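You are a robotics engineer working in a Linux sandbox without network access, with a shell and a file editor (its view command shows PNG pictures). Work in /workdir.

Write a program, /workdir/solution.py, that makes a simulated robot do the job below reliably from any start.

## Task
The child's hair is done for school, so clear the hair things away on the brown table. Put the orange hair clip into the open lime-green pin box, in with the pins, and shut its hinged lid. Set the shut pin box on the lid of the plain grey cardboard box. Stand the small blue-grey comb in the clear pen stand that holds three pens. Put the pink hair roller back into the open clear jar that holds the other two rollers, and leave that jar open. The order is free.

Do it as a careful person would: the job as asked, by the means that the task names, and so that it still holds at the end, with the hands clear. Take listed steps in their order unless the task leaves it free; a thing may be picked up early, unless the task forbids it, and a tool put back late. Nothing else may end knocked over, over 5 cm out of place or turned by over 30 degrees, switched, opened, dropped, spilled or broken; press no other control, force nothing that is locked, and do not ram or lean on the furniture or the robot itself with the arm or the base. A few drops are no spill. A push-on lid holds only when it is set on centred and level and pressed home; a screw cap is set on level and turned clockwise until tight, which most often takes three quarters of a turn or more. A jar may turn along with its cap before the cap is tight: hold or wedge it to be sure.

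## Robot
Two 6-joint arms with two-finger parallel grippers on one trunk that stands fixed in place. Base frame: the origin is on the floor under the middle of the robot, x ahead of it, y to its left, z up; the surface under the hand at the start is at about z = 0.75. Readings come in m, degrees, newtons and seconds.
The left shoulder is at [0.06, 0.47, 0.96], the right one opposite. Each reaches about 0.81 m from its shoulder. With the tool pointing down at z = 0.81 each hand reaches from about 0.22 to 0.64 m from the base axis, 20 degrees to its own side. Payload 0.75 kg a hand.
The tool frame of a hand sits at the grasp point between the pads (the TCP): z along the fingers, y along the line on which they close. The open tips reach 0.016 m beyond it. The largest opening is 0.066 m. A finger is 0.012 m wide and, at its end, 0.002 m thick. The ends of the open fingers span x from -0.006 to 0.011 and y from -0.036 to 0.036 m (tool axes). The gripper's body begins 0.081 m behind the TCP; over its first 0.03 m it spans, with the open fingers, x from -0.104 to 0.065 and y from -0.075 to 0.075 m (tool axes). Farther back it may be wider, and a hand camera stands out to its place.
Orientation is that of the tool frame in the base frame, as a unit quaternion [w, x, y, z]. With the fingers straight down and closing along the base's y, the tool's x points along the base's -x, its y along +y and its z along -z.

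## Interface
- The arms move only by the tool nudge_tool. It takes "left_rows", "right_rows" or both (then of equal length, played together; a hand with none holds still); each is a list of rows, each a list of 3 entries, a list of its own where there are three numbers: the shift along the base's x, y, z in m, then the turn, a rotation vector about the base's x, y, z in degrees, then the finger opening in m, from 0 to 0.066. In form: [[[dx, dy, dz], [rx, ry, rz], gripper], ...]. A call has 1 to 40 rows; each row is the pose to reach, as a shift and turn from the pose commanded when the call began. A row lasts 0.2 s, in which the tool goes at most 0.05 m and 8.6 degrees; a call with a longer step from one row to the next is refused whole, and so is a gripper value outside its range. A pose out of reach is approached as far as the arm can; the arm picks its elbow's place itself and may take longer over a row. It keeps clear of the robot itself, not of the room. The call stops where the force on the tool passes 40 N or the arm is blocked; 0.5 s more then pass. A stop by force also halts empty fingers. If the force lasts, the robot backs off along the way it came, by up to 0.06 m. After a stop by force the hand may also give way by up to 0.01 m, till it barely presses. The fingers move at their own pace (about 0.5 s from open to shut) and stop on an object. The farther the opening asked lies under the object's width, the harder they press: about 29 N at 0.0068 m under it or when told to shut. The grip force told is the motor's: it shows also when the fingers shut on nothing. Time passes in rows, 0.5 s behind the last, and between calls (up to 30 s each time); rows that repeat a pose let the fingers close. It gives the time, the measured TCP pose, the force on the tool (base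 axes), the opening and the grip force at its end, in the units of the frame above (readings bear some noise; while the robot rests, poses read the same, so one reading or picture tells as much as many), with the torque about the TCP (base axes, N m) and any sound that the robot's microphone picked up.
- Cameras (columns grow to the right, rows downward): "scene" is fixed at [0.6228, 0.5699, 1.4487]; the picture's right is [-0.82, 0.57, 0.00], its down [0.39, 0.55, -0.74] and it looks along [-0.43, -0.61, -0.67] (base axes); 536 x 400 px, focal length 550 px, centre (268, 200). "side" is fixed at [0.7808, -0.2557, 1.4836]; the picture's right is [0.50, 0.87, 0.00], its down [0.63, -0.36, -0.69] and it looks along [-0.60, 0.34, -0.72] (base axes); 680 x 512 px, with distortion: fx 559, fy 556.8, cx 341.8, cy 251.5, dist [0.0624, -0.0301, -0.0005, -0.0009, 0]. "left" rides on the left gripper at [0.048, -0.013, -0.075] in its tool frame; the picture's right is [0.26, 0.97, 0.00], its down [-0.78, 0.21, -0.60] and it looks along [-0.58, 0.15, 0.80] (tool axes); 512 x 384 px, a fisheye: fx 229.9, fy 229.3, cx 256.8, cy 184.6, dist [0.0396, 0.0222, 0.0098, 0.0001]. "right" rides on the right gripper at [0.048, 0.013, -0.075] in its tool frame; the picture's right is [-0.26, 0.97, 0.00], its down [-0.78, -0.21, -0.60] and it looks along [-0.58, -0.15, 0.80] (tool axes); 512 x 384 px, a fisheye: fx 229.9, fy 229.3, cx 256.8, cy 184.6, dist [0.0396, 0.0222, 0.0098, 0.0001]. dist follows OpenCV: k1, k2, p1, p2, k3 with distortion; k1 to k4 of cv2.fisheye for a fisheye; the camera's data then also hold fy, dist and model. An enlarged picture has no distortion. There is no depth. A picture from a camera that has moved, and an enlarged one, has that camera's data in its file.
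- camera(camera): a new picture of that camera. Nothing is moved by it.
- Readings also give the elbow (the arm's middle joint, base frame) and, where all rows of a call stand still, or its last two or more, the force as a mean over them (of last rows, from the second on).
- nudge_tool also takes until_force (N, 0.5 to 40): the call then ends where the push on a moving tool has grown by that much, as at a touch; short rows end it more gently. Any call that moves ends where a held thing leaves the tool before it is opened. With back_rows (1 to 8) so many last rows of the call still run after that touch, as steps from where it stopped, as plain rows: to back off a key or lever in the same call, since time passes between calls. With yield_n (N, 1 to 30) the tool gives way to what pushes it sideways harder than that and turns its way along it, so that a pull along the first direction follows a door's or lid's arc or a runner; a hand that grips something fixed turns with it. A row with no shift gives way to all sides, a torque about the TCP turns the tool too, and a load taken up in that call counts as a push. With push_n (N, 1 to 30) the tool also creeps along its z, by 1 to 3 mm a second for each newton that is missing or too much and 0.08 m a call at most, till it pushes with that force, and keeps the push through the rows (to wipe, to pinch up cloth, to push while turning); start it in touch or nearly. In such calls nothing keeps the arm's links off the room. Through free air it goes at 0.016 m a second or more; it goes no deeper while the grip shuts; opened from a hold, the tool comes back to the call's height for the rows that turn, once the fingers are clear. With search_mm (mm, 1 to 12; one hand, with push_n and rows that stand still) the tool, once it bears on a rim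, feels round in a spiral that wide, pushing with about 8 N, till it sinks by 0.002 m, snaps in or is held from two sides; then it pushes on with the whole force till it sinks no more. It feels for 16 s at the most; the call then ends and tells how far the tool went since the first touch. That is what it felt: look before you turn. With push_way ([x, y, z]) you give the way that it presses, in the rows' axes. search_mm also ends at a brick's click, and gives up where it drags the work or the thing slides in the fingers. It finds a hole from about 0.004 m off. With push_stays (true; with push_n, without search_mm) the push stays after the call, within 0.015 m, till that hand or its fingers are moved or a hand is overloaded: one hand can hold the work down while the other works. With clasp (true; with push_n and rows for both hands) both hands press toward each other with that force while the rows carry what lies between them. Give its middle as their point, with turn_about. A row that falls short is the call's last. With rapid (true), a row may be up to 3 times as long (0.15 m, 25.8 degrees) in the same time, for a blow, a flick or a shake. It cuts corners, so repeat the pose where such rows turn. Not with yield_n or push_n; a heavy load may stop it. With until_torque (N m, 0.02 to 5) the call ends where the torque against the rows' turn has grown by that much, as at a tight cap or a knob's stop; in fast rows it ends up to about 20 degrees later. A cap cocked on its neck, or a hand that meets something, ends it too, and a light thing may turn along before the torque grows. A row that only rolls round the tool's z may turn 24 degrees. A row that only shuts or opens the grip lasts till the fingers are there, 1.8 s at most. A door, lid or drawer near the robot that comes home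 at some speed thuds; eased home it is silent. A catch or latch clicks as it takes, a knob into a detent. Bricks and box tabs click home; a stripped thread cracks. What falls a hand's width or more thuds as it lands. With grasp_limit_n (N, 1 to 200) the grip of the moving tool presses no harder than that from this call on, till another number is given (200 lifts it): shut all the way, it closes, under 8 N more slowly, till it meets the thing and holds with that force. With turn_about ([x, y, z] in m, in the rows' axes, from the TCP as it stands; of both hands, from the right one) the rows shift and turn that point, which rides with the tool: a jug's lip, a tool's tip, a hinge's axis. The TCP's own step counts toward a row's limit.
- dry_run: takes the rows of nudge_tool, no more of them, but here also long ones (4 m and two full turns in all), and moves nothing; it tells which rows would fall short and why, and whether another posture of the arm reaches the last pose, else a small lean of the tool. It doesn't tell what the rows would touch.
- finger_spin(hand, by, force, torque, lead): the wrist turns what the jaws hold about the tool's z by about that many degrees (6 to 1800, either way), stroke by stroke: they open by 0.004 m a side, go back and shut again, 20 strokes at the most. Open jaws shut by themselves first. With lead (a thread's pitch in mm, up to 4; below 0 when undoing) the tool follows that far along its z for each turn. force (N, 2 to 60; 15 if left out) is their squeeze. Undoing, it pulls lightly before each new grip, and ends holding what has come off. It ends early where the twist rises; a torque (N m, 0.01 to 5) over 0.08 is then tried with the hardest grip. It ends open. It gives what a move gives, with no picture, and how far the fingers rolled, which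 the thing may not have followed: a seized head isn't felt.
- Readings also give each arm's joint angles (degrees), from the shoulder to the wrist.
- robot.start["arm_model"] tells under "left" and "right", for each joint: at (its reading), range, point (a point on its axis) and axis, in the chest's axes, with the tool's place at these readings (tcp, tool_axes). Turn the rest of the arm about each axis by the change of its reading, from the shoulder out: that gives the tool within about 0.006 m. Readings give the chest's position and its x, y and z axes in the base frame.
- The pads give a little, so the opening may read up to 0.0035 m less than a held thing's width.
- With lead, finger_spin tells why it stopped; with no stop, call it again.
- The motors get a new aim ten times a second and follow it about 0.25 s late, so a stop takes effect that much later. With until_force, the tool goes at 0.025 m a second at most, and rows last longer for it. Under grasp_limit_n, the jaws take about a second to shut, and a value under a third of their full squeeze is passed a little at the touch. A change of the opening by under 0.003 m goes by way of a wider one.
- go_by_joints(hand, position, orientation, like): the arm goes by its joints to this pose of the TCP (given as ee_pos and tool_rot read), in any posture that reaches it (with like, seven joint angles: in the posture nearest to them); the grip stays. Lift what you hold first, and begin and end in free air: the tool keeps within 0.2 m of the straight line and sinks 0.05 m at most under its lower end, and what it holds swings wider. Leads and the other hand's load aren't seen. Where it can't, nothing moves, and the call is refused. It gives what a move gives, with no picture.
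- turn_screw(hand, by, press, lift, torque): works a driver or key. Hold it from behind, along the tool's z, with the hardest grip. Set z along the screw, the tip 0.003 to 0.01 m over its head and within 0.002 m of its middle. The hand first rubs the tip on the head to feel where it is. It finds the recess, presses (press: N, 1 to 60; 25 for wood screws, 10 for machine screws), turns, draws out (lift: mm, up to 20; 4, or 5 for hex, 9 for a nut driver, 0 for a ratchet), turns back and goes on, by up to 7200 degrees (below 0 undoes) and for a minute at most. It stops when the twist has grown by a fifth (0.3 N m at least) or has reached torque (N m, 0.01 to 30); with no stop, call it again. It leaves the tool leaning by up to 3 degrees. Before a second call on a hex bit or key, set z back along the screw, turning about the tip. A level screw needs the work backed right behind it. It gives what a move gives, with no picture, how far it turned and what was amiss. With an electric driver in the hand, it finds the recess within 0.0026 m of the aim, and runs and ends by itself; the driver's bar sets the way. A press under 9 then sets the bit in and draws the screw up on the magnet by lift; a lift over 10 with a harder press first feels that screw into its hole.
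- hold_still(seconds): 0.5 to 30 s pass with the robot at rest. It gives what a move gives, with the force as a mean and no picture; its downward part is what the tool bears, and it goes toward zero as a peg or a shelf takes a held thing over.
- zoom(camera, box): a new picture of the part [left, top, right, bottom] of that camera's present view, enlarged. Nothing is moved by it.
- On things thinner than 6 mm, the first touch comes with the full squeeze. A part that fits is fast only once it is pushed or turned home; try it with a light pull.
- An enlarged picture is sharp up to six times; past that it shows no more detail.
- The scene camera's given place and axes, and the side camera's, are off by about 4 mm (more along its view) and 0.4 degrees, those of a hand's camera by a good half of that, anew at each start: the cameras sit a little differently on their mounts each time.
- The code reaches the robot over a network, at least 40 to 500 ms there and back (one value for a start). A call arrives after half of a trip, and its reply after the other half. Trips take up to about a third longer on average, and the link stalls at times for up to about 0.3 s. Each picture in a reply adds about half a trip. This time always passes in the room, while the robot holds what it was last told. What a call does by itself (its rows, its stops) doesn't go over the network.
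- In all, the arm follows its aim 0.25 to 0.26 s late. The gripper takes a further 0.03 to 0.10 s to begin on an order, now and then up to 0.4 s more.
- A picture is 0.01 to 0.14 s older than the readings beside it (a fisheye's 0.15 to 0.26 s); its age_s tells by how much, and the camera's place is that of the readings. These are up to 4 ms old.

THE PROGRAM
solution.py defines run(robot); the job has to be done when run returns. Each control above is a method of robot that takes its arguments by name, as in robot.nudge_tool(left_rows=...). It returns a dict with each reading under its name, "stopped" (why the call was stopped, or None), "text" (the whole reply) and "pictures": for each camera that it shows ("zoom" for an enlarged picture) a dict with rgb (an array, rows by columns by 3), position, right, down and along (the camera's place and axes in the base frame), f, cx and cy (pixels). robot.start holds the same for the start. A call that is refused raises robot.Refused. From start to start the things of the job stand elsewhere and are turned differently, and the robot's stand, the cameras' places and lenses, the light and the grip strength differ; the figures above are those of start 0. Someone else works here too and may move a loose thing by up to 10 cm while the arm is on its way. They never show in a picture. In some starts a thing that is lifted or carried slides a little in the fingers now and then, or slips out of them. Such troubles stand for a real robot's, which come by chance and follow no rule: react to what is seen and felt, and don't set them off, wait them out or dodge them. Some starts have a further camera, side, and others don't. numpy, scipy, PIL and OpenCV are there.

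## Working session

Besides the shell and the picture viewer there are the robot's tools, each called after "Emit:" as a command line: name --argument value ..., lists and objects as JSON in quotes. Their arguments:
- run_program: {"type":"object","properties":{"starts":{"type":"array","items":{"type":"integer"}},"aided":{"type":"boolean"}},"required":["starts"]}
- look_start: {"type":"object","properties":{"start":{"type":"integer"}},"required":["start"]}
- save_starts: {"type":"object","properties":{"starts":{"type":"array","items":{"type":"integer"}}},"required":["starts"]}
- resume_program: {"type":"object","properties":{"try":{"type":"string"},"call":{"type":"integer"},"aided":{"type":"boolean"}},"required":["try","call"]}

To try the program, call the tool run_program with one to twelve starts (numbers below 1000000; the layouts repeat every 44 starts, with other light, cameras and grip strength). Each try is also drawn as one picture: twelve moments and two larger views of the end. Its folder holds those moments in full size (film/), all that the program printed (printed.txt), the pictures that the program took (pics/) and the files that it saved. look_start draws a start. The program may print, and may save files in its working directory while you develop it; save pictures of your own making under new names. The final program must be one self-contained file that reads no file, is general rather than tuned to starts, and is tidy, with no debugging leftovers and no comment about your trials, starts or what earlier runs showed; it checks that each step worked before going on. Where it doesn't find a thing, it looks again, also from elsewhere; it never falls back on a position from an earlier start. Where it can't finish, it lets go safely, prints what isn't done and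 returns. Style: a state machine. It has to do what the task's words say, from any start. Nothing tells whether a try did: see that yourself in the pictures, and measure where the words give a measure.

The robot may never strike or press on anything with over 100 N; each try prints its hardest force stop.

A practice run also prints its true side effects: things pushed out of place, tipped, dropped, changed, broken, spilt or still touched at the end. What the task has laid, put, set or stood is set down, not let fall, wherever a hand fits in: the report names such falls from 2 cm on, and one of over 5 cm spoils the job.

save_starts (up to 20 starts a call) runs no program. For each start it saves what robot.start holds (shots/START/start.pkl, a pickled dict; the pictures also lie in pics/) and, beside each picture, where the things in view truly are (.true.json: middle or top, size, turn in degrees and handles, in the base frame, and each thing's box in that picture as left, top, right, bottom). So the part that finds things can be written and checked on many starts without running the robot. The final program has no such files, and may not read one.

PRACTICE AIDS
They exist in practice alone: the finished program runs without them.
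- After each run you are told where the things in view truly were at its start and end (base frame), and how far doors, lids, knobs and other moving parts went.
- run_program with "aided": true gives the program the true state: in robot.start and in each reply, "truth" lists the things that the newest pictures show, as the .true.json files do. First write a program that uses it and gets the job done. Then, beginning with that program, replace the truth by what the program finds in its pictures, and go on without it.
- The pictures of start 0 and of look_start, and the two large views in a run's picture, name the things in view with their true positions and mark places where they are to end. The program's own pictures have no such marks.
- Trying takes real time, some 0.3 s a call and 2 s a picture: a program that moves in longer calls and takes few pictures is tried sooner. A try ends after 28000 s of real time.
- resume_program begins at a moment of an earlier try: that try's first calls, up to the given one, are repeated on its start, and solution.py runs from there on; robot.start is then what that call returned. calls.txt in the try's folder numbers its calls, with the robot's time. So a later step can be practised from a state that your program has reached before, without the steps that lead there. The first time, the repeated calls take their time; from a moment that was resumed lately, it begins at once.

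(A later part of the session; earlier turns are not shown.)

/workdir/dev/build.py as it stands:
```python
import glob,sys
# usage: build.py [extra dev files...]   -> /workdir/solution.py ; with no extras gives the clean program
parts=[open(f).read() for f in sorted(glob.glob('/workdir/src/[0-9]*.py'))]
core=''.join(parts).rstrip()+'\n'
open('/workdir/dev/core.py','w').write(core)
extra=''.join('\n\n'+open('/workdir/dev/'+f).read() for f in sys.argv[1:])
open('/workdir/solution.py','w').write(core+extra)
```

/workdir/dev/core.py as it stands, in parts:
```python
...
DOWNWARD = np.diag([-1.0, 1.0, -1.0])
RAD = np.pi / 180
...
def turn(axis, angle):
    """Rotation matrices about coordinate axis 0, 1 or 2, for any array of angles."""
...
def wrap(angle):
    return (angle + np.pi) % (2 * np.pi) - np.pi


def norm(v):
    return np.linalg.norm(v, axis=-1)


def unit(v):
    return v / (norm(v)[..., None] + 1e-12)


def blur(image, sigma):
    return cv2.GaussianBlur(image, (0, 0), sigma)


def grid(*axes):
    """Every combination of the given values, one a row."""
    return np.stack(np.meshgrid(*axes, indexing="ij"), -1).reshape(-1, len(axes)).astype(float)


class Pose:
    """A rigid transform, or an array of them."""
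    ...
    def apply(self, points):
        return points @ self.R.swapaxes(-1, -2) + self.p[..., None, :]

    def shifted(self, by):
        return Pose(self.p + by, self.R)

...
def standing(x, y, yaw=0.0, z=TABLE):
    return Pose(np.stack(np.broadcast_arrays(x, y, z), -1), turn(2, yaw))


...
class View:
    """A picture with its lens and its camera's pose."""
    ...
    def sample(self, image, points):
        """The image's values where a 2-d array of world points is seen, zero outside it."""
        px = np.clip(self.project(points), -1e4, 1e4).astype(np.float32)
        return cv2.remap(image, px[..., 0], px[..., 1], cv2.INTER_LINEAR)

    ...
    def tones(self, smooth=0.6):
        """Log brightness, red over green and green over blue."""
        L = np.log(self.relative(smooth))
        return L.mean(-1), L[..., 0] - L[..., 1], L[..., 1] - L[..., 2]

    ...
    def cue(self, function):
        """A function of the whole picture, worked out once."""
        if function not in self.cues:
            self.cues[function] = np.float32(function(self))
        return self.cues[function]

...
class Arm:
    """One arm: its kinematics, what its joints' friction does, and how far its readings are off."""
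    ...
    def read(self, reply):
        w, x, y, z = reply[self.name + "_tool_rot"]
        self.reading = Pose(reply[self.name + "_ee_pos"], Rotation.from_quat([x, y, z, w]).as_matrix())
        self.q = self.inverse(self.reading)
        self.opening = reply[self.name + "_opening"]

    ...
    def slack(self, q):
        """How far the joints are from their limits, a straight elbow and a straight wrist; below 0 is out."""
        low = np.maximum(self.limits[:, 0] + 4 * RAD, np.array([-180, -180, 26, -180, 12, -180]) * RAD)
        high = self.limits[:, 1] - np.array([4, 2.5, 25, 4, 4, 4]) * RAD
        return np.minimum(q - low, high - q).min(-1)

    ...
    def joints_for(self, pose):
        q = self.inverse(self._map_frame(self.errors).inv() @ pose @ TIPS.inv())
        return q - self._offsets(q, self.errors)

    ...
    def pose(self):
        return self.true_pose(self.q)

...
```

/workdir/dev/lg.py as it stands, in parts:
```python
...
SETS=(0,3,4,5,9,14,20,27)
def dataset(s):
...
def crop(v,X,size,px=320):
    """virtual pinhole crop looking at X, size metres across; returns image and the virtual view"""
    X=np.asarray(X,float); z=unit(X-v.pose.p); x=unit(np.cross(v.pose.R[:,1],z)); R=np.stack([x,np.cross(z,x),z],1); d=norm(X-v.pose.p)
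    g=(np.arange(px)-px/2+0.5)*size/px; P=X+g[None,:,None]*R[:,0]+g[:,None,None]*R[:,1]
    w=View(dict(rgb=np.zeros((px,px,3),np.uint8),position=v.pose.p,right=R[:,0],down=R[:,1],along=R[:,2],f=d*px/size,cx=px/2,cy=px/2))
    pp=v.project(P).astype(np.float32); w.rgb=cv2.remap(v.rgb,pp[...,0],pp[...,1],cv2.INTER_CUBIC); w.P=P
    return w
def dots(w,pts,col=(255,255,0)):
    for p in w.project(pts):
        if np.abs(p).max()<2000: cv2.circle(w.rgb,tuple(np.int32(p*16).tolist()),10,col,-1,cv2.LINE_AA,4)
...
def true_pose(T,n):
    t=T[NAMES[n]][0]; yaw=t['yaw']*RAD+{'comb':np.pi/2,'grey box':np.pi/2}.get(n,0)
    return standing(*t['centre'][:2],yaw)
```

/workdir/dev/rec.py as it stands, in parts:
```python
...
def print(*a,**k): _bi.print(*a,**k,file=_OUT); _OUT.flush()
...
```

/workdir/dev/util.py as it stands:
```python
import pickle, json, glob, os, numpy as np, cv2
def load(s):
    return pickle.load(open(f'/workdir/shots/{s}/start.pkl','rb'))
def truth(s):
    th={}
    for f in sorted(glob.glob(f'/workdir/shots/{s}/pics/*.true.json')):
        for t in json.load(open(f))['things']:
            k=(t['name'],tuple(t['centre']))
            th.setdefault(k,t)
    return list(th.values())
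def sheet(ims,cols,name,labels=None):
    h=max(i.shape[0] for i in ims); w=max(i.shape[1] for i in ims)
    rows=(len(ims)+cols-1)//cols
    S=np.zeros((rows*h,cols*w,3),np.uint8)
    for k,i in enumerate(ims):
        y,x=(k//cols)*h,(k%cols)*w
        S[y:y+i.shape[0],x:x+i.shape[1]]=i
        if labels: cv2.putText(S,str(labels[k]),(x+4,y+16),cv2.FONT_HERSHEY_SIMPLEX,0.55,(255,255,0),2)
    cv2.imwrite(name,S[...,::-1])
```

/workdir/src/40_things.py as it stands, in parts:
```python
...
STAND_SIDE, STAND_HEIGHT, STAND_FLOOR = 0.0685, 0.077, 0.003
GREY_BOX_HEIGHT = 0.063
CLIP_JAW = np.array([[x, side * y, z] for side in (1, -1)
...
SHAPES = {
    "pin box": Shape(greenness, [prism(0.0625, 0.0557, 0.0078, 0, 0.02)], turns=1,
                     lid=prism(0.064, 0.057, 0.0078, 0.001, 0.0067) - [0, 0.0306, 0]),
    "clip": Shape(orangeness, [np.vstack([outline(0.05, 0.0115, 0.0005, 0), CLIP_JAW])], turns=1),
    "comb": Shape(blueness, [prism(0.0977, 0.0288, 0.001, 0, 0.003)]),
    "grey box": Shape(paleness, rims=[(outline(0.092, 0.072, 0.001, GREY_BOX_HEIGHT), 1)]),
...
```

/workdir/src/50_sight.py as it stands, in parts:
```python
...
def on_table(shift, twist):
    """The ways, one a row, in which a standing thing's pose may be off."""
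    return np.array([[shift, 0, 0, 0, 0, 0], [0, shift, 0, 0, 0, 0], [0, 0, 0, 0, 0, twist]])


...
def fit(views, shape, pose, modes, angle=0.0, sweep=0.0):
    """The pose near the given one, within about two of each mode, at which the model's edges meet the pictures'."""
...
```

View /workdir/v/a.png

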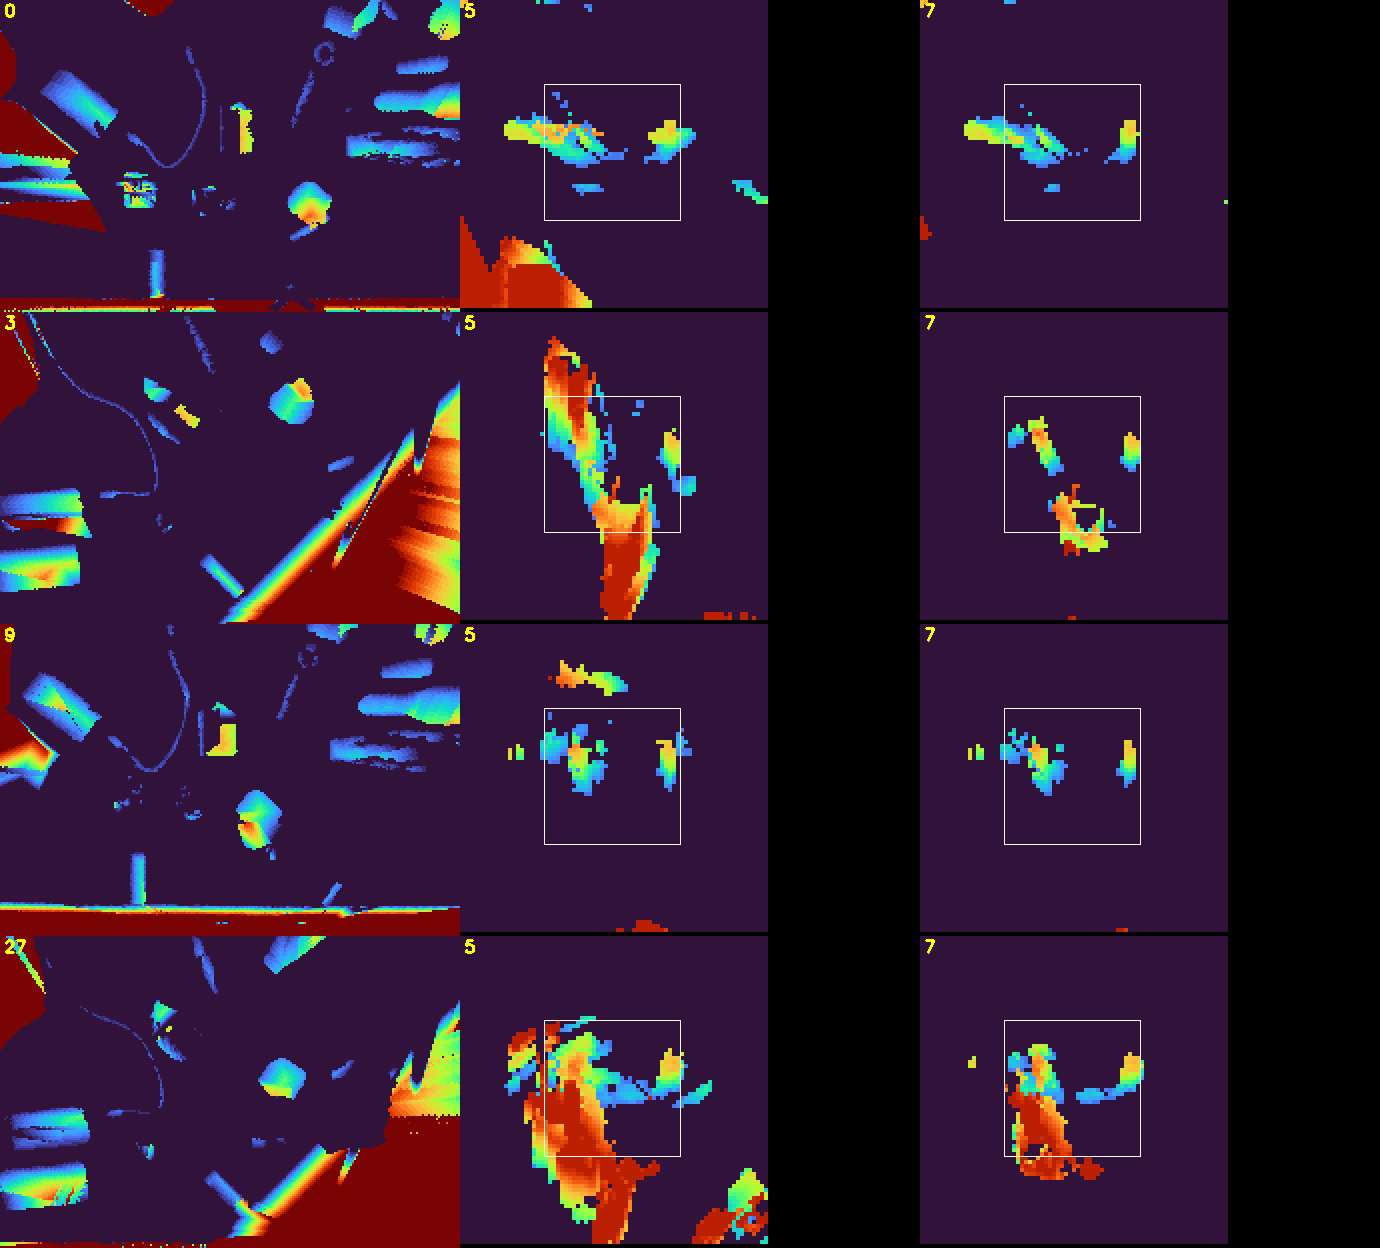

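```bash
cd /workdir; cat >> src/50_sight.py <<'E'


def find_pens(views, stand, count=3):
    """The pens in the stand, as pairs of ends in its frame: the leaning lines that look thin in every view."""
    cell, half = 0.0015, 50
    across, levels = cell * np.arange(-half, half + 1), np.linspace(0.025, 0.11, 14)
    thin = np.zeros((len(levels), len(across), len(across)), np.float32)
    for layer, level in zip(thin, levels):
        points, seen = stand.apply(grid(across, across, [level])).reshape(len(across), -1, 3), 0.2
        for view in views:
            light, rg, gb = view.cue(View.tones)
            colour = blur(np.dstack([view.sample(c, points) for c in (light, 3 * rg, 3 * gb)]), 0.8)
            ridge = 0
            for a in np.arange(8) * np.pi / 8:
                step = np.round(4.6 * np.array([np.cos(a), np.sin(a)])).astype(int)
                one, other = (colour - np.roll(colour, s * step, (0, 1)) for s in (1, -1))
                ridge = np.maximum(ridge, np.sqrt(np.maximum((one * other).sum(-1), 0)))
            weight = view.sample(view.cue(View.shown), points) * min(view.f[0] / norm(view.pose.p - stand.p) / 1000, 1)
            layer += weight * np.log(0.15 + ridge / (ridge + 0.3))
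            seen = seen + weight
        layer[:] = blur(np.exp((layer - 0.4) / seen), 0.8)
    ends = grid(*[np.arange(-0.029, 0.03, 0.003)] * 2, *[np.arange(-0.06, 0.061, 0.003)] * 2)
    share = ((levels - STAND_FLOOR) / (levels[-1] - STAND_FLOOR))[:, None, None]
    lines = ends[:, :2] + share * (ends[:, 2:] - ends[:, :2])
    lines = lines[:, np.abs(lines[levels < STAND_HEIGHT][-1]).max(-1) < STAND_SIDE / 2 - 0.004]
    i, j = np.round(lines / cell + half).astype(int).transpose(2, 0, 1)
    votes, pens = thin[np.arange(len(levels))[:, None], i, j], []
    for _ in range(count):
        score = votes.mean(0)
        line = lines[:, score > 0.97 * score.max()].mean(1)
        votes[norm(lines - line[:, None]) < 0.008] = 0
        way = (np.r_[line[-1], levels[-1]] - np.r_[line[0], levels[0]]) / (levels[-1] - levels[0])
        foot = np.r_[line[0], levels[0]] + way * (STAND_FLOOR - levels[0])
        pens.append((foot, foot + PEN_LENGTH * unit(way)))
        print('pen', score.max())
    return pens
E
sed -i 's/^GREY_BOX_HEIGHT/PEN_LENGTH, PEN_RADIUS = 0.133, 0.0045\nGREY_BOX_HEIGHT/' src/40_things.py
python3 dev/build.py; cd dev; cat > t11.py <<'E'
from lg import *
import time,core
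ims=[];lab=[]; sc=[]
core.print=lambda *a:sc.append(a[1])
for s in SETS:
    T,V=dataset(s); W=[v for v in V if v.info['name']=='survey']+[V[1]]; C=[v for v in V if v.info['name']=='pen stand']; t0=time.time()
    S=true_pose(T,'stand'); S=fit(W+C,SHAPES['stand'],S,on_table(0.008,2*RAD)).pose@standing(0,0,np.pi/2,0)
    for WW in (W,W+C):
        sc.clear(); pens=sorted(find_pens(WW,S),key=lambda p:p[1][1]); print(s,len(WW),np.round(np.array(pens)[:,:,:2].ravel()*1e3),np.array(sc),'%.1f'%(time.time()-t0))
    for v in C+W[2:3]:
        w=crop(v,S.p+[0,0,0.07],0.16,300)
        for a,b in pens: dots(w,S.apply(np.linspace(a,b,30)),(0,255,255))
        ims.append(w.rgb); lab.append(s)
sheet(ims,6,'../v/a.png',lab)
E
python3 t11.py
```

```text
0 5 [-29. -22.  19. -30. -28.  -6.  13.  19.   3. -21.  13.  48.] [0.68 0.6  0.56] 1.3
0 7 [-28. -22.  18. -30. -28.  -7.  14.  20. -14.  -2.  20.  30.] [0.73 0.65 0.58] 2.1
3 5 [-28. -22.  16. -31. -28. -11.  10.   9. -28.   2.  14.  16.] [0.64 0.64 0.62] 1.0
3 7 [-29. -18.  14. -15. -28. -14.  14.  -3. -28. -13.  13.   2.] [0.73 0.71 0.7 ] 1.9
4 5 [-28. -24.  16. -30. -28.  -9.  12.  20.   9. -28.  11.  51.] [0.57 0.54 0.5 ] 1.0
4 7 [-28. -25.  16. -30. -26. -11.  14.   8. -18.  -5.  11.  19.] [0.67 0.67 0.65] 1.9
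5 5 [-28. -22.  18. -30. -29.  -9.  14.  21.   7. -25.  10.  48.] [0.62 0.6  0.5 ] 1.0
5 7 [-28. -22.  18. -30. -28.  -8.  15.  20.  11. -23.  10.  53.] [0.69 0.66 0.54] 1.9
9 5 [-27. -22.  18. -30. -29.  -9.  11.  21. -20.  -2.  23.  21.] [0.64 0.62 0.59] 1.0
9 7 [-27. -22.  18. -30. -28. -11.  14.   8. -23.  -3.  12.  19.] [0.7  0.7  0.66] 1.9
14 5 [-28. -22.  18. -32. -21.  -3.  12.  19.   8. -26.  11.  51.] [0.62 0.56 0.53] 1.0
14 7 [-28. -22.  18. -32. -27.  -7.  14.  19.   4. -19.  12.  48.] [0.7  0.63 0.56] 2.1
20 5 [-26. -23.  18. -31. -25.  -8.   3.  21.  12. -26.  12.  52.] [0.6  0.56 0.51] 1.0
20 7 [-27. -21.  18. -27. -29.  -9.  13.  20.   1.   1.  25.  23.] [0.71 0.7  0.59] 2.0
27 5 [-28. -22.  17. -30. -27.  -8.  16.  12. -25.   2.  12.  18.] [0.64 0.63 0.57] 1.0
27 7 [-28. -22.  17. -30. -26.  -7.  16.  15.   1.  -7.  19.  38.] [0.72 0.71 0.6 ] 1.9
```

View /workdir/v/a.png

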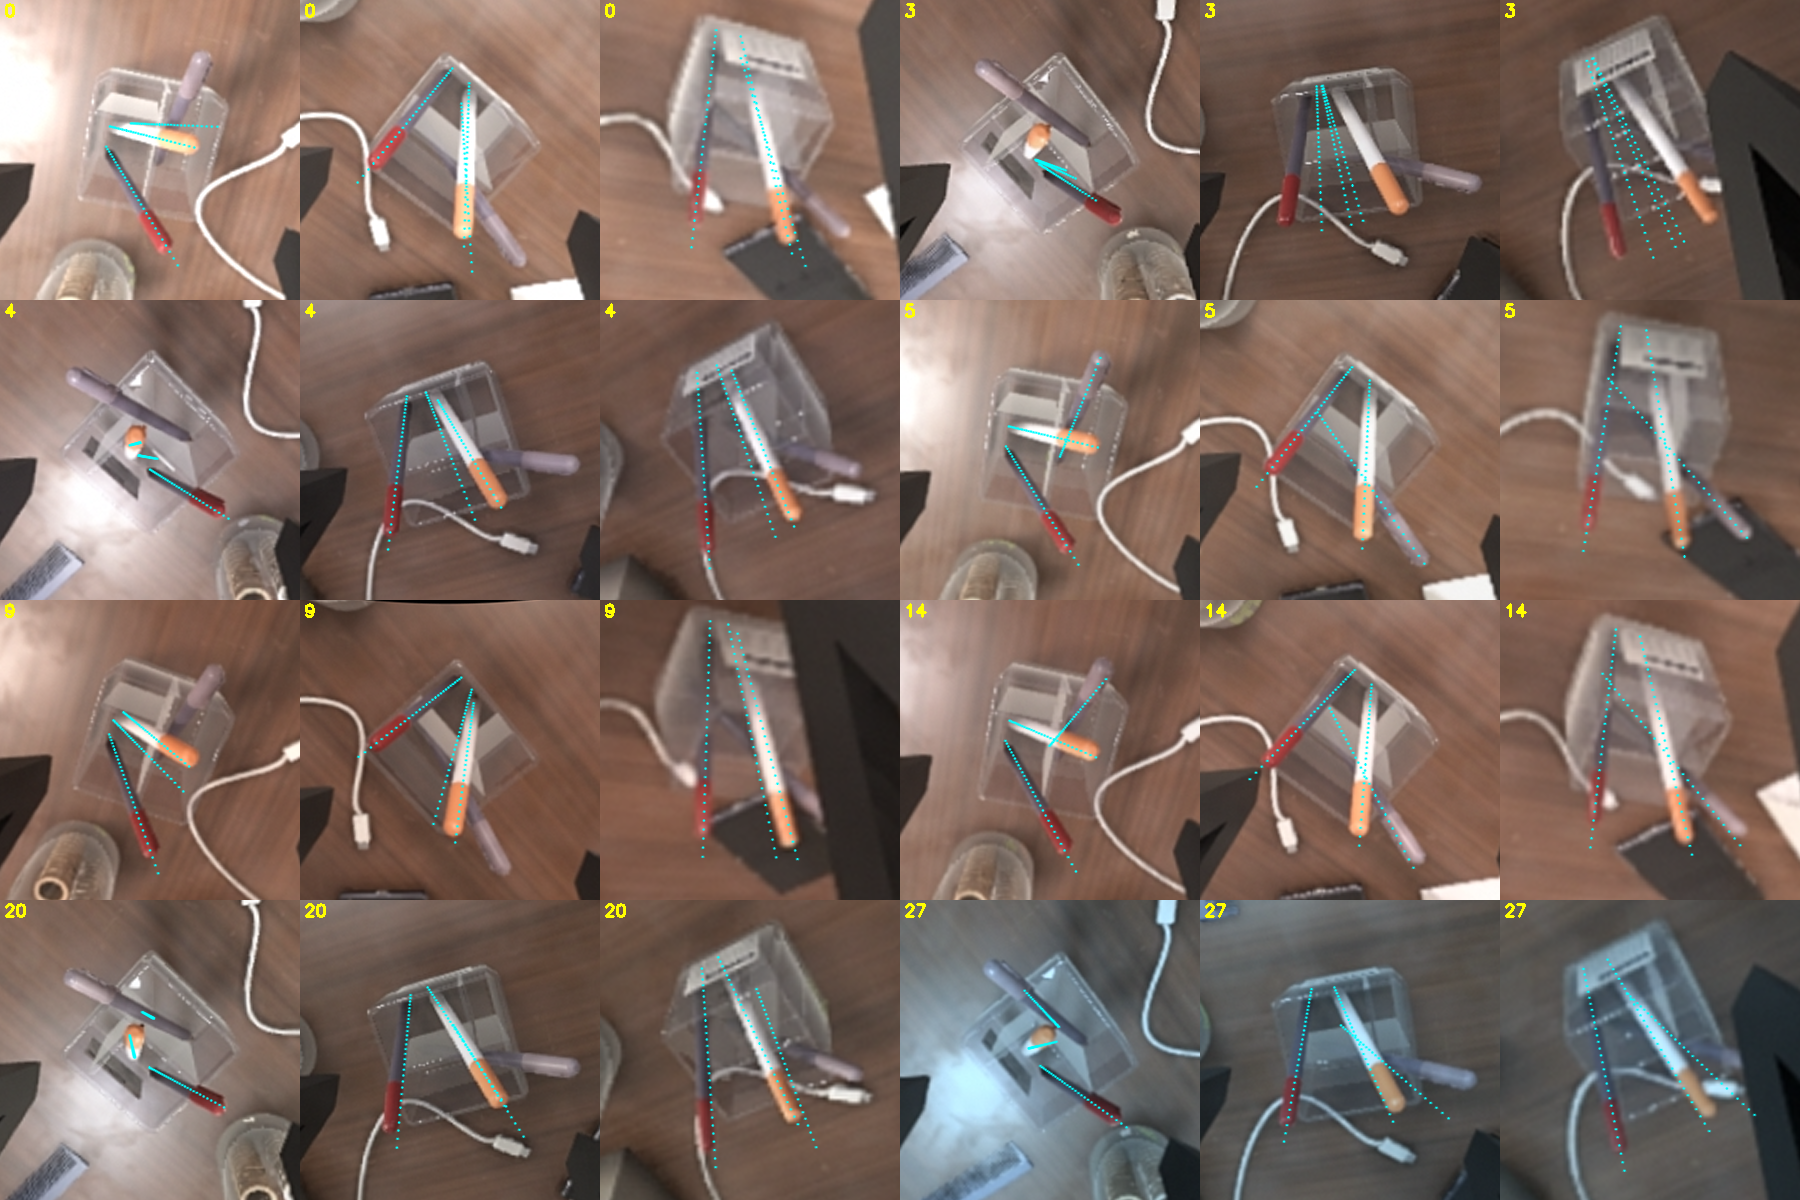

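```bash
cd /workdir; python3 - <<'E'
p='src/50_sight.py'; s=open(p).read()
s=s[:s.index('def find_pens')]+'''def find_pens(views, stand):
    """The pens in the stand, as pairs of ends in its frame: thin leaning lines that end in a cap of their colour."""
    cell, half = 0.0015, 50
    across, levels = cell * np.arange(-half, half + 1), np.linspace(0.03, 0.108, 14)
    steps = np.round(4.8 * turn(2, np.arange(8) * np.pi / 8)[:, :2, 0]).astype(int)
    votes = np.zeros((len(levels), len(across), len(across), len(PEN_CAPS)), np.float32)
    for layer, level in zip(votes, levels):
        points, seen = stand.apply(grid(across, across, [level])).reshape(len(across), -1, 3), 0.2
        for view in views:
            light, rg, gb = (blur(view.sample(c, points), 0.8) for c in view.cue(View.tones))
            colour = np.dstack([light, 3 * rg, 3 * gb])
            ridge = np.sqrt(np.max([((colour - np.roll(colour, s, (0, 1))) * (colour - np.roll(colour, -s, (0, 1))))
                                    .sum(-1).clip(0) for s in steps], 0))
            likeness = (ridge / (ridge + 0.3))[..., None]
            if level > 0.088:
                likeness = likeness * np.dstack([np.clip(cap(rg, gb), 0, 1) for cap in PEN_CAPS])
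            weight = view.sample(view.cue(View.shown), points) * min(view.f[0] / norm(view.pose.p - stand.p) / 1000, 1)
            layer += weight[..., None] * np.log(0.1 + likeness)
            seen = seen + weight[..., None]
        layer[:] = blur(np.exp((layer - 0.4) / seen), 0.8) * (3 if level > 0.088 else 1)
    ends = grid(*[np.arange(-0.029, 0.03, 0.003)] * 2, *[np.arange(-0.06, 0.061, 0.002)] * 2)
    tops = np.array([STAND_FLOOR, STAND_HEIGHT, *levels])
    lines = ends[:, :2] + (tops[:, None, None] - STAND_FLOOR) / (levels[-1] - STAND_FLOOR) * (ends[:, 2:] - ends[:, :2])
    lines = lines[:, np.abs(lines[1]).max(-1) < STAND_SIDE / 2 - 0.003]
    i, j = np.round(lines[2:] / cell + half).astype(int).transpose(2, 0, 1)
    pens = []
    for score in votes[np.arange(len(levels))[:, None], i, j].mean(0).T:
        foot, top = np.c_[lines[:, score > 0.97 * score.max()].mean(1), tops][[0, -1]]
        pens.append((foot, foot + PEN_LENGTH * unit(top - foot)))
        print('pen', score.max())
    return pens
'''
open(p,'w').write(s)
p='src/40_things.py'; s=open(p).read()
s=s.replace('''GREY_BOX_HEIGHT =''','''PEN_CAPS = (lambda rg, gb: np.minimum(rg - 0.3, 1 - 4 * gb) * 2,
            lambda rg, gb: np.minimum(rg + 0.05, gb) * 5,
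            lambda rg, gb: np.minimum(-gb - 0.08 + 0.4 * rg, 0.2 - rg) * 12)
GREY_BOX_HEIGHT =''',1)
open(p,'w').write(s)
E
python3 dev/build.py; cd dev; sed -i 's/sorted(find_pens(WW,S),key=lambda p:p\[1\]\[1\])/find_pens(WW,S)/' t11.py; python3 t11.py
```

```text
0 5 [-28. -21.  18. -31. -29.  -8.  15.  21.   8. -27.  11.  51.] [0.66 0.65 0.62] 2.3
0 7 [-28. -22.  18. -31. -29.  -8.  15.  21.  10. -22.  10.  53.] [0.77 0.59 0.66] 4.0
3 5 [-28. -23.  15. -32. -29.  -4.  16.  19.  -7.  -6.  26.  27.] [0.73 0.81 0.55] 1.7
3 7 [-28. -23.  17. -32. -24.  -4.  16.  20. -10. -24.  13.  17.] [0.87 0.91 0.58] 3.5
4 5 [-26. -26.  15. -28. -28.  -9.  16.  19.   9. -29.  11.  51.] [0.56 0.65 0.67] 2.0
4 7 [-27. -26.  17. -30. -25.  -8.  16.  21.   9. -26.  11.  52.] [0.75 0.84 0.76] 3.9
5 5 [-28. -23.  18. -30. -29. -10.  16.  22.  10. -26.  11.  52.] [0.62 0.68 0.56] 1.9
5 7 [-27. -23.  18. -30. -29.  -8.  17.  21.  11. -24.  10.  53.] [0.75 0.72 0.65] 3.5
9 5 [-28. -23.  18. -29. -29. -10.  14.  22.   3. -21.  13.  53.] [0.57 0.78 0.59] 1.7
9 7 [-28. -23.  18. -30. -28.  -9.  16.  22.   9. -21.  11.  53.] [0.72 0.92 0.71] 3.5
14 5 [-28. -22.  18. -31.  -9.   1.  14.  20.   7. -25.  11.  51.] [0.61 0.62 0.57] 2.1
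14 7 [-28. -22.  18. -31. -24.  -7.  17.  22.   9. -25.  11.  51.] [0.77 0.72 0.64] 4.2
20 5 [-26. -23.  18. -31. -29.  -8.  15.  21.   0. -22. -10.  11.] [0.6  0.64 0.53] 2.0
20 7 [-26. -25.  18. -31. -27.  -8.  17.  21.  -3. -27.  10.  27.] [0.83 0.83 0.61] 4.0
27 5 [-28. -20.  18. -32. -28.  -5.  17.  20.   4. -18.  14.  52.] [0.64 0.83 0.6 ] 2.0
27 7 [-28. -21.  18. -32. -27.  -6.  17.  20.   7. -22.  13.  52.] [0.78 0.98 0.65] 3.9
```

```bash
cd /workdir/dev; cat > t12.py <<'E'
from lg import *
for s in SETS:
    T,V=dataset(s); W=[v for v in V if v.info['name']=='survey']+[V[1]]; C=[v for v in V if v.info['name']=='pen stand']
    S=true_pose(T,'stand'); S=fit(W+C,SHAPES['stand'],S,on_table(0.008,2*RAD)).pose@standing(0,0,np.pi/2,0)
    a,b=np.array([0.008,-0.025,0.003]),np.array([0.011,0.052,0.111]); o=np.array([[-0.027,-0.008,0.003],[0.016,0.021,0.123]])
    out=[]
    for v in W[2:]+C:
        r=[]
        for P in (np.linspace(a,b,20)[16:19],np.linspace(a,b,20)[9:14],np.linspace(*o,20)[10:13],grid([0.02,0.025],[-0.02,-0.01],[0.07])):
            P=S.apply(P)[None]; r+=[int(100*np.median(v.sample(c,P))) for c in v.tones()[1:]]
        out.append(r)
    print(s,*out[2:])
E
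python3 t12.py
```

```text
0 [-8, -18, -12, -17, -11, -11, -9, -9] [-12, -18, -14, -24, -25, -14, -9, -8] [-16, -18, -19, -15, -26, -15, -9, -10]
3 [-1, -7, -4, -11, -7, -4, -10, -10] [-5, -13, -5, -17, 3, 13, -7, -7] [-15, -18, -16, -22, -26, -16, -9, -9]
4 [-5, -16, -5, -18, -11, -11, -6, -8] [-12, -18, -11, -22, 9, 13, -10, -8] [-17, -22, -18, -27, -27, -15, -13, -10]
5 [-3, -12, -7, -16, -9, -6, -6, -7] [-11, -20, -15, -26, -24, -18, -6, -10] [-16, -18, -20, -15, -26, -15, -8, -10]
9 [-5, -13, -8, -18, -11, -7, -14, -10] [-14, -20, -14, -25, -26, -14, -6, -6] [-18, -20, -6, -17, -27, -17, -14, -11]
14 [-9, -17, -12, -21, -14, -12, -11, -15] [-13, -18, -14, -25, -26, -15, -6, -8] [-17, -18, -15, -15, -29, -15, -9, -10]
20 [-11, -12, -14, -13, -17, -8, -13, -12] [-10, -15, -11, -20, 2, 11, -9, -10] [-17, -17, -18, -24, -25, -16, -12, -10]
27 [-8, -14, -9, -18, -14, -9, -10, -15] [-8, -14, -9, -19, 17, 19, -7, -5] [-15, -18, -19, -23, -24, -10, -12, -8]
```

```bash
cd /workdir; python3 - <<'E'
p='src/40_things.py'; s=open(p).read()
s=s.replace("lambda rg, gb: np.minimum(-gb - 0.08 + 0.4 * rg, 0.2 - rg) * 12)","lambda rg, gb: np.min([-gb - 0.05, rg - gb + 0.04, 0.1 - rg], 0) * 14)")
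open(p,'w').write(s)
p='src/50_sight.py'; s=open(p).read()
s=s.replace('''            likeness = (ridge / (ridge + 0.3))[..., None]
            if level > 0.088:
                likeness = likeness * np.dstack([np.clip(cap(rg, gb), 0, 1) for cap in PEN_CAPS])
''','''            likeness = np.dstack([ridge / (ridge + 0.3) * (np.clip(cap(rg, gb), 0, 1) if level > start else 1)
                                  for cap, start in zip(PEN_CAPS,(0.088,0.088,0))])
''')
open(p,'w').write(s)
E
python3 dev/build.py; cd dev; python3 t11.py
```

```text
0 5 [-28. -21.  18. -31. -29.  -8.  15.  21.   7. -27.  11.  52.] [0.66 0.65 0.62] 2.2
0 7 [-28. -22.  18. -31. -29.  -8.  15.  21.  10. -21.  11.  53.] [0.77 0.59 0.69] 4.2
3 5 [-28. -23.  15. -32. -29.  -4.  16.  19.  -6.  -7.  22.  45.] [0.73 0.81 0.61] 2.2
3 7 [-28. -23.  17. -32. -24.  -4.  16.  20.  11. -28.  10.  51.] [0.87 0.91 0.7 ] 4.2
4 5 [-26. -26.  15. -28. -28.  -9.  16.  19.  10. -28.  11.  51.] [0.56 0.65 0.75] 2.1
4 7 [-27. -26.  17. -30. -25.  -8.  16.  21.  10. -27.  11.  52.] [0.75 0.84 0.83] 4.2
5 5 [-28. -23.  18. -30. -29. -10.  16.  22.  12. -24.  10.  53.] [0.62 0.68 0.63] 2.1
5 7 [-27. -23.  18. -30. -29.  -8.  17.  21.  13. -21.  10.  54.] [0.75 0.72 0.7 ] 4.1
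9 5 [-28. -23.  18. -29. -29. -10.  14.  22.   7. -24.  12.  54.] [0.57 0.78 0.6 ] 2.0
9 7 [-28. -23.  18. -30. -28.  -9.  16.  22.  11. -22.  10.  54.] [0.72 0.92 0.72] 4.1
14 5 [-28. -22.  18. -31.  -9.   1.  14.  20.  10. -16.  11.  54.] [0.61 0.62 0.6 ] 2.0
14 7 [-28. -22.  18. -31. -24.  -7.  17.  22.  12. -14.  10.  54.] [0.77 0.72 0.71] 3.8
20 5 [-26. -23.  18. -31. -29.  -8.  15.  21.  11. -23.  12.  53.] [0.6  0.64 0.64] 1.8
20 7 [-26. -25.  18. -31. -27.  -8.  17.  21.  11. -23.  11.  53.] [0.83 0.83 0.72] 3.7
27 5 [-28. -20.  18. -32. -28.  -5.  17.  20.   4. -19.  14.  52.] [0.64 0.83 0.72] 2.1
27 7 [-28. -21.  18. -32. -27.  -6.  17.  20.   8. -23.  12.  53.] [0.78 0.98 0.8 ] 4.1
```

```bash
cd /workdir/dev; cat > k1.py <<'E'
from lg import *
from util import *
st=load(0); R=type('R',(),{'start':st}); arms=[Arm(R,h) for h in('left','right')]
def things(s):
    T={}
    for t in truth(s)+truth(s+44 if s<16 else s):
        n=t['name']
        if n=='hair roller' and t['foot_top_z'][0]>0.752: n='jar roller'
        T.setdefault(n,[]).append(t)
    return T
def grasps(rolls,z,pm=55):
    g=grid([0,np.pi],np.arange(-pm,pm+1,5)*RAD,np.array(rolls)*RAD)
    return Pose([0,0,z],turn(2,g[:,0])@turn(0,g[:,2])@turn(1,g[:,1])@DOWNWARD),g
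def ok(a,P): return (a.slack(a.joints_for(P))>0)&(a.slack(a.joints_for(P.shifted(-0.05*P.R[...,2])))>0)
if __name__=='__main__':
  for s in range(44):
    T=things(s); out='%2d'%s
    if 'orange hair clip' not in T: print(s,'no clip in view'); continue
    B,C,G,Ro=(true_pose(T,n) for n in('pin box','clip','grey box','roller'))
    for n,P in(('box',B),('clip',C)):
        out+=' | %s (%.2f %5.2f)'%(n,*P.p[:2])
        for a in arms:
            d=(P.p-a.shoulder)[:2]; rel=wrap(2*(P.yaw-np.arctan2(d[1],d[0])))/2/RAD
            need=[r for r in (0,5,10,15,20,25,30,40) if ok(a,P@grasps([-r,r],0.005)[0]).any()]
            out+=' %s %.2f %3.0f° roll %2s'%(a.name[0],norm(d),rel,need[0] if need else '-')
    out+=' | grey '+' '.join('%.2f'%norm((G.p-a.shoulder)[:2]) for a in arms)+' | roller '+' '.join('%.2f'%norm((Ro.p-a.shoulder)[:2]) for a in arms)
    print(out)
E
python3 k1.py
```

```text
 0 | box (0.40 -0.11) l 0.67  17° roll  0 r 0.50  90° roll  0 | clip (0.33 -0.10) l 0.63   0° roll  0 r 0.46  62° roll  0 | grey 0.64 0.70 | roller 0.56 0.43
 1 | box (0.64 -0.17) l 0.86 -23° roll  - r 0.65  82° roll 15 | clip (0.51 -0.21) l 0.81  42° roll  - r 0.52 -45° roll  0 | grey 0.66 0.78 | roller 0.78 0.60
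 2 | box (0.45 -0.05) l 0.64 -29° roll  0 r 0.57  50° roll  0 | clip (0.47 -0.21) l 0.79 -14° roll  - r 0.48  75° roll  0 | grey 0.65 0.77 | roller 0.57 0.56
 3 | box (0.63 -0.07) l 0.78 -82° roll  - r 0.70  20° roll  0 | clip (0.51 -0.17) l 0.78  -9° roll  - r 0.54  82° roll  0 | grey 0.62 0.83 | roller 0.67 0.52
 4 | box (0.58 -0.15) l 0.81  77° roll  - r 0.61  -5° roll  0 | clip (0.49 -0.16) l 0.76 -83° roll  - r 0.53   5° roll  0 | grey 0.66 0.78 | roller 0.72 0.55
 5 | box (0.40 -0.11) l 0.67 -42° roll  0 r 0.49  31° roll  0 | clip (0.27 -0.23) l 0.73 -17° roll  5 r 0.31  40° roll  0 | grey 0.71 0.70 | roller 0.66 0.42
 6 | box (0.52  0.04) l 0.63  88° roll 10 r 0.69  -3° roll  0 | clip (0.56 -0.08) l 0.74  32° roll  - r 0.63 -54° roll  0 | grey 0.62 0.83 | roller 0.72 0.59
 7 | box (0.51 -0.00) l 0.65  89° roll 15 r 0.65  -4° roll  0 | clip (0.65 -0.21) l 0.89  86° roll  - r 0.64  13° roll  0 | grey 0.61 0.78 | roller 0.70 0.58
 8 | box (0.36 -0.17) l 0.71 -66° roll 30 r 0.42   4° roll  0 | clip (0.43 -0.14) l 0.71 -34° roll 10 r 0.49  45° roll  0 | grey 0.71 0.63 | roller 0.60 0.45
 9 | box (0.44  0.01) l 0.60 -78° roll  0 r 0.61  -1° roll  0 | clip (0.27 -0.14) l 0.65  36° roll  0 r 0.39  88° roll  0 | grey 0.65 0.77 | roller 0.57 0.54
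10 | box (0.43  0.07) l 0.55 -48° roll  0 r 0.65  30° roll  0 | clip (0.28 -0.16) l 0.67   7° roll  0 r 0.38  63° roll  0 | grey 0.65 0.77 | roller 0.55 0.54
11 | box (0.55 -0.06) l 0.71  63° roll 40 r 0.64 -25° roll  0 | clip (0.50 -0.15) l 0.77  69° roll  - r 0.54 -21° roll  0 | grey 0.66 0.78 | roller 0.69 0.53
12 | box (0.43 -0.00) l 0.60 -42° roll  0 r 0.60  35° roll  0 | clip (0.38 -0.28) l 0.82 -85° roll  - r 0.37  -2° roll  0 | grey 0.64 0.70 | roller 0.46 0.59
13 | box (0.58 -0.02) l 0.71  32° roll  5 r 0.69 -52° roll 15 | clip (0.47 -0.11) l 0.71  14° roll  0 r 0.55 -82° roll  0 | grey 0.62 0.83 | roller 0.65 0.51
14 | box (0.38 -0.05) l 0.61 -79° roll  5 r 0.53 -10° roll  0 | clip (0.38 -0.18) l 0.72  68° roll 40 r 0.43 -39° roll  0 | grey 0.64 0.70 | roller 0.49 0.52
15 | box (0.41 -0.08) l 0.66  82° roll 20 r 0.53 -23° roll  0 | clip (0.45 -0.16) l 0.74 -39° roll  - r 0.50  45° roll  0 | grey 0.64 0.70 | roller 0.54 0.53
16 | box (0.31 -0.13) l 0.65  -4° roll  0 r 0.42  54° roll  0 | clip (0.43 -0.11) l 0.68  42° roll  5 r 0.52 -60° roll  0 | grey 0.64 0.70 | roller 0.52 0.47
17 | box (0.56  0.03) l 0.66 -20° roll  0 r 0.71  74° roll 40 | clip (0.44 -0.10) l 0.69 -66° roll 25 r 0.53  14° roll  0 | grey 0.57 0.84 | roller 0.67 0.60
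18 | box (0.54 -0.05) l 0.71  85° roll 40 r 0.64  -3° roll  0 | clip (0.66 -0.11) l 0.84  46° roll  - r 0.70 -29° roll  0 | grey 0.66 0.78 | roller 0.79 0.59
19 | box (0.65 -0.16) l 0.86  29° roll  - r 0.66 -46° roll  0 | clip (0.59 -0.20) l 0.86  24° roll  - r 0.60 -54° roll  0 | grey 0.66 0.78 | roller 0.75 0.53
20 | box (0.54 -0.03) l 0.69 -12° roll  0 r 0.65  78° roll 15 | clip (0.66 -0.22) l 0.92  57° roll  - r 0.65 -14° roll  0 | grey 0.66 0.78 | roller 0.68 0.55
21 | box (0.33 -0.17) l 0.69  -8° roll  0 r 0.41  57° roll  0 | clip (0.40 -0.19) l 0.74 -51° roll  - r 0.44  26° roll  0 | grey 0.71 0.63 | roller 0.67 0.34
22 | box (0.38 -0.13) l 0.68  87° roll 25 r 0.46 -22° roll  0 | clip (0.23 -0.11) l 0.60 -17° roll  0 r 0.40  26° roll  0 | grey 0.64 0.70 | roller 0.53 0.49
23 | box (0.47 -0.05) l 0.66 -63° roll 10 r 0.59  19° roll  0 | clip (0.30 -0.04) l 0.56 -66° roll  0 r 0.50 -12° roll  0 | grey 0.60 0.85 | roller 0.44 0.65
24 | box (0.61 -0.11) l 0.80  35° roll  - r 0.65 -45° roll  0 | clip (0.66 -0.17) l 0.88  85° roll  - r 0.67  12° roll  0 | grey 0.67 0.83 | roller 0.73 0.51
25 | box (0.55 -0.14) l 0.78  77° roll  - r 0.59  -8° roll  0 | clip (0.62 -0.23) l 0.90 -45° roll  - r 0.61  60° roll  0 | grey 0.67 0.83 | roller 0.62 0.60
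26 | box (0.57 -0.05) l 0.73 -57° roll 40 r 0.67  38° roll  0 | clip (0.54 -0.11) l 0.75   3° roll  - r 0.60 -85° roll  0 | grey 0.67 0.83 | roller 0.65 0.65
27 | box (0.52 -0.05) l 0.69 -72° roll 25 r 0.62  16° roll  0 | clip (0.53 -0.16) l 0.79   4° roll  - r 0.56 -82° roll  0 | grey 0.62 0.83 | roller 0.60 0.61
28 | box (0.42 -0.05) l 0.63  71° roll 10 r 0.56 -33° roll  0 | clip (0.53 -0.10) l 0.75 -79° roll  - r 0.60  13° roll  0 | grey 0.61 0.78 | roller 0.76 0.56
29 | box (0.44 -0.07) l 0.66  28° roll  0 r 0.55 -73° roll  0 | clip (0.48 -0.13) l 0.74 -23° roll 15 r 0.54  63° roll  0 | grey 0.62 0.83 | roller 0.63 0.66
30 | box (0.58 -0.09) l 0.76  -2° roll  - r 0.64 -85° roll 15 | clip (0.51 -0.18) l 0.80 -46° roll  - r 0.54  47° roll  0 | grey 0.61 0.78 | roller 0.70 0.62
31 | box (0.51 -0.07) l 0.70 -62° roll 25 r 0.60  26° roll  0 | clip (0.57 -0.18) l 0.83 -61° roll  - r 0.58  38° roll  0 | grey 0.62 0.83 | roller 0.57 0.60
32 | box (0.59 -0.17) l 0.83   8° roll  - r 0.61 -72° roll  0 | clip (0.56 -0.24) l 0.87  82° roll  - r 0.55   2° roll  0 | grey 0.67 0.83 | roller 0.67 0.63
33 | box (0.57 -0.07) l 0.74  16° roll  - r 0.64 -69° roll 10 | clip (0.53 -0.16) l 0.79  58° roll  - r 0.56 -28° roll  0 | grey 0.61 0.78 | roller 0.71 0.53
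34 | box (0.49 -0.02) l 0.65  21° roll  0 r 0.62 -75° roll  5 | clip (0.59 -0.28) l 0.92  34° roll  - r 0.57 -40° roll  0 | grey 0.61 0.78 | roller 0.67 0.53
35 | box (0.49 -0.00) l 0.64 -28° roll  0 r 0.64  58° roll  0 | clip (0.67 -0.16) l 0.87  23° roll  - r 0.68 -50° roll 10 | grey 0.57 0.84 | roller 0.56 0.55
36 | box (0.52 -0.09) l 0.73 -82° roll  - r 0.60   8° roll  0 | clip (0.60 -0.20) l 0.86  72° roll  - r 0.60  -6° roll  0 | grey 0.61 0.78 | roller 0.74 0.51
37 | box (0.54 -0.12) l 0.76  78° roll  - r 0.59  -9° roll  0 | clip (0.59 -0.24) l 0.89  -3° roll  - r 0.58 -79° roll  0 | grey 0.62 0.83 | roller 0.63 0.51
38 | box (0.52 -0.13) l 0.75 -16° roll  - r 0.57  74° roll  0 | clip (0.52 -0.02) l 0.67   5° roll  0 r 0.64 -86° roll 15 | grey 0.62 0.83 | roller 0.57 0.57
39 | box (0.55 -0.07) l 0.73  76° roll  - r 0.63 -12° roll  0 | clip (0.48 -0.17) l 0.76  63° roll  - r 0.52 -29° roll  0 | grey 0.66 0.78 | roller 0.76 0.56
40 | box (0.41 -0.00) l 0.59 -84° roll  0 r 0.58 -11° roll  0 | clip (0.23 -0.16) l 0.66 -49° roll  0 r 0.35  -5° roll  0 | grey 0.64 0.70 | roller 0.52 0.47
41 | box (0.45 -0.09) l 0.68 -61° roll 20 r 0.55  20° roll  0 | clip (0.56 -0.22) l 0.85  53° roll  - r 0.56 -28° roll  0 | grey 0.61 0.78 | roller 0.60 0.51
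42 | box (0.42 -0.04) l 0.63  46° roll  0 r 0.56 -58° roll  0 | clip (0.26 -0.17) l 0.67 -56° roll 10 r 0.36  -6° roll  0 | grey 0.64 0.70 | roller 0.56 0.44
43 | box (0.65 -0.12) l 0.84  78° roll  - r 0.69   2° roll  0 | clip (0.54 -0.09) l 0.74 -74° roll  - r 0.61  18° roll  0 | grey 0.66 0.78 | roller 0.68 0.58
```

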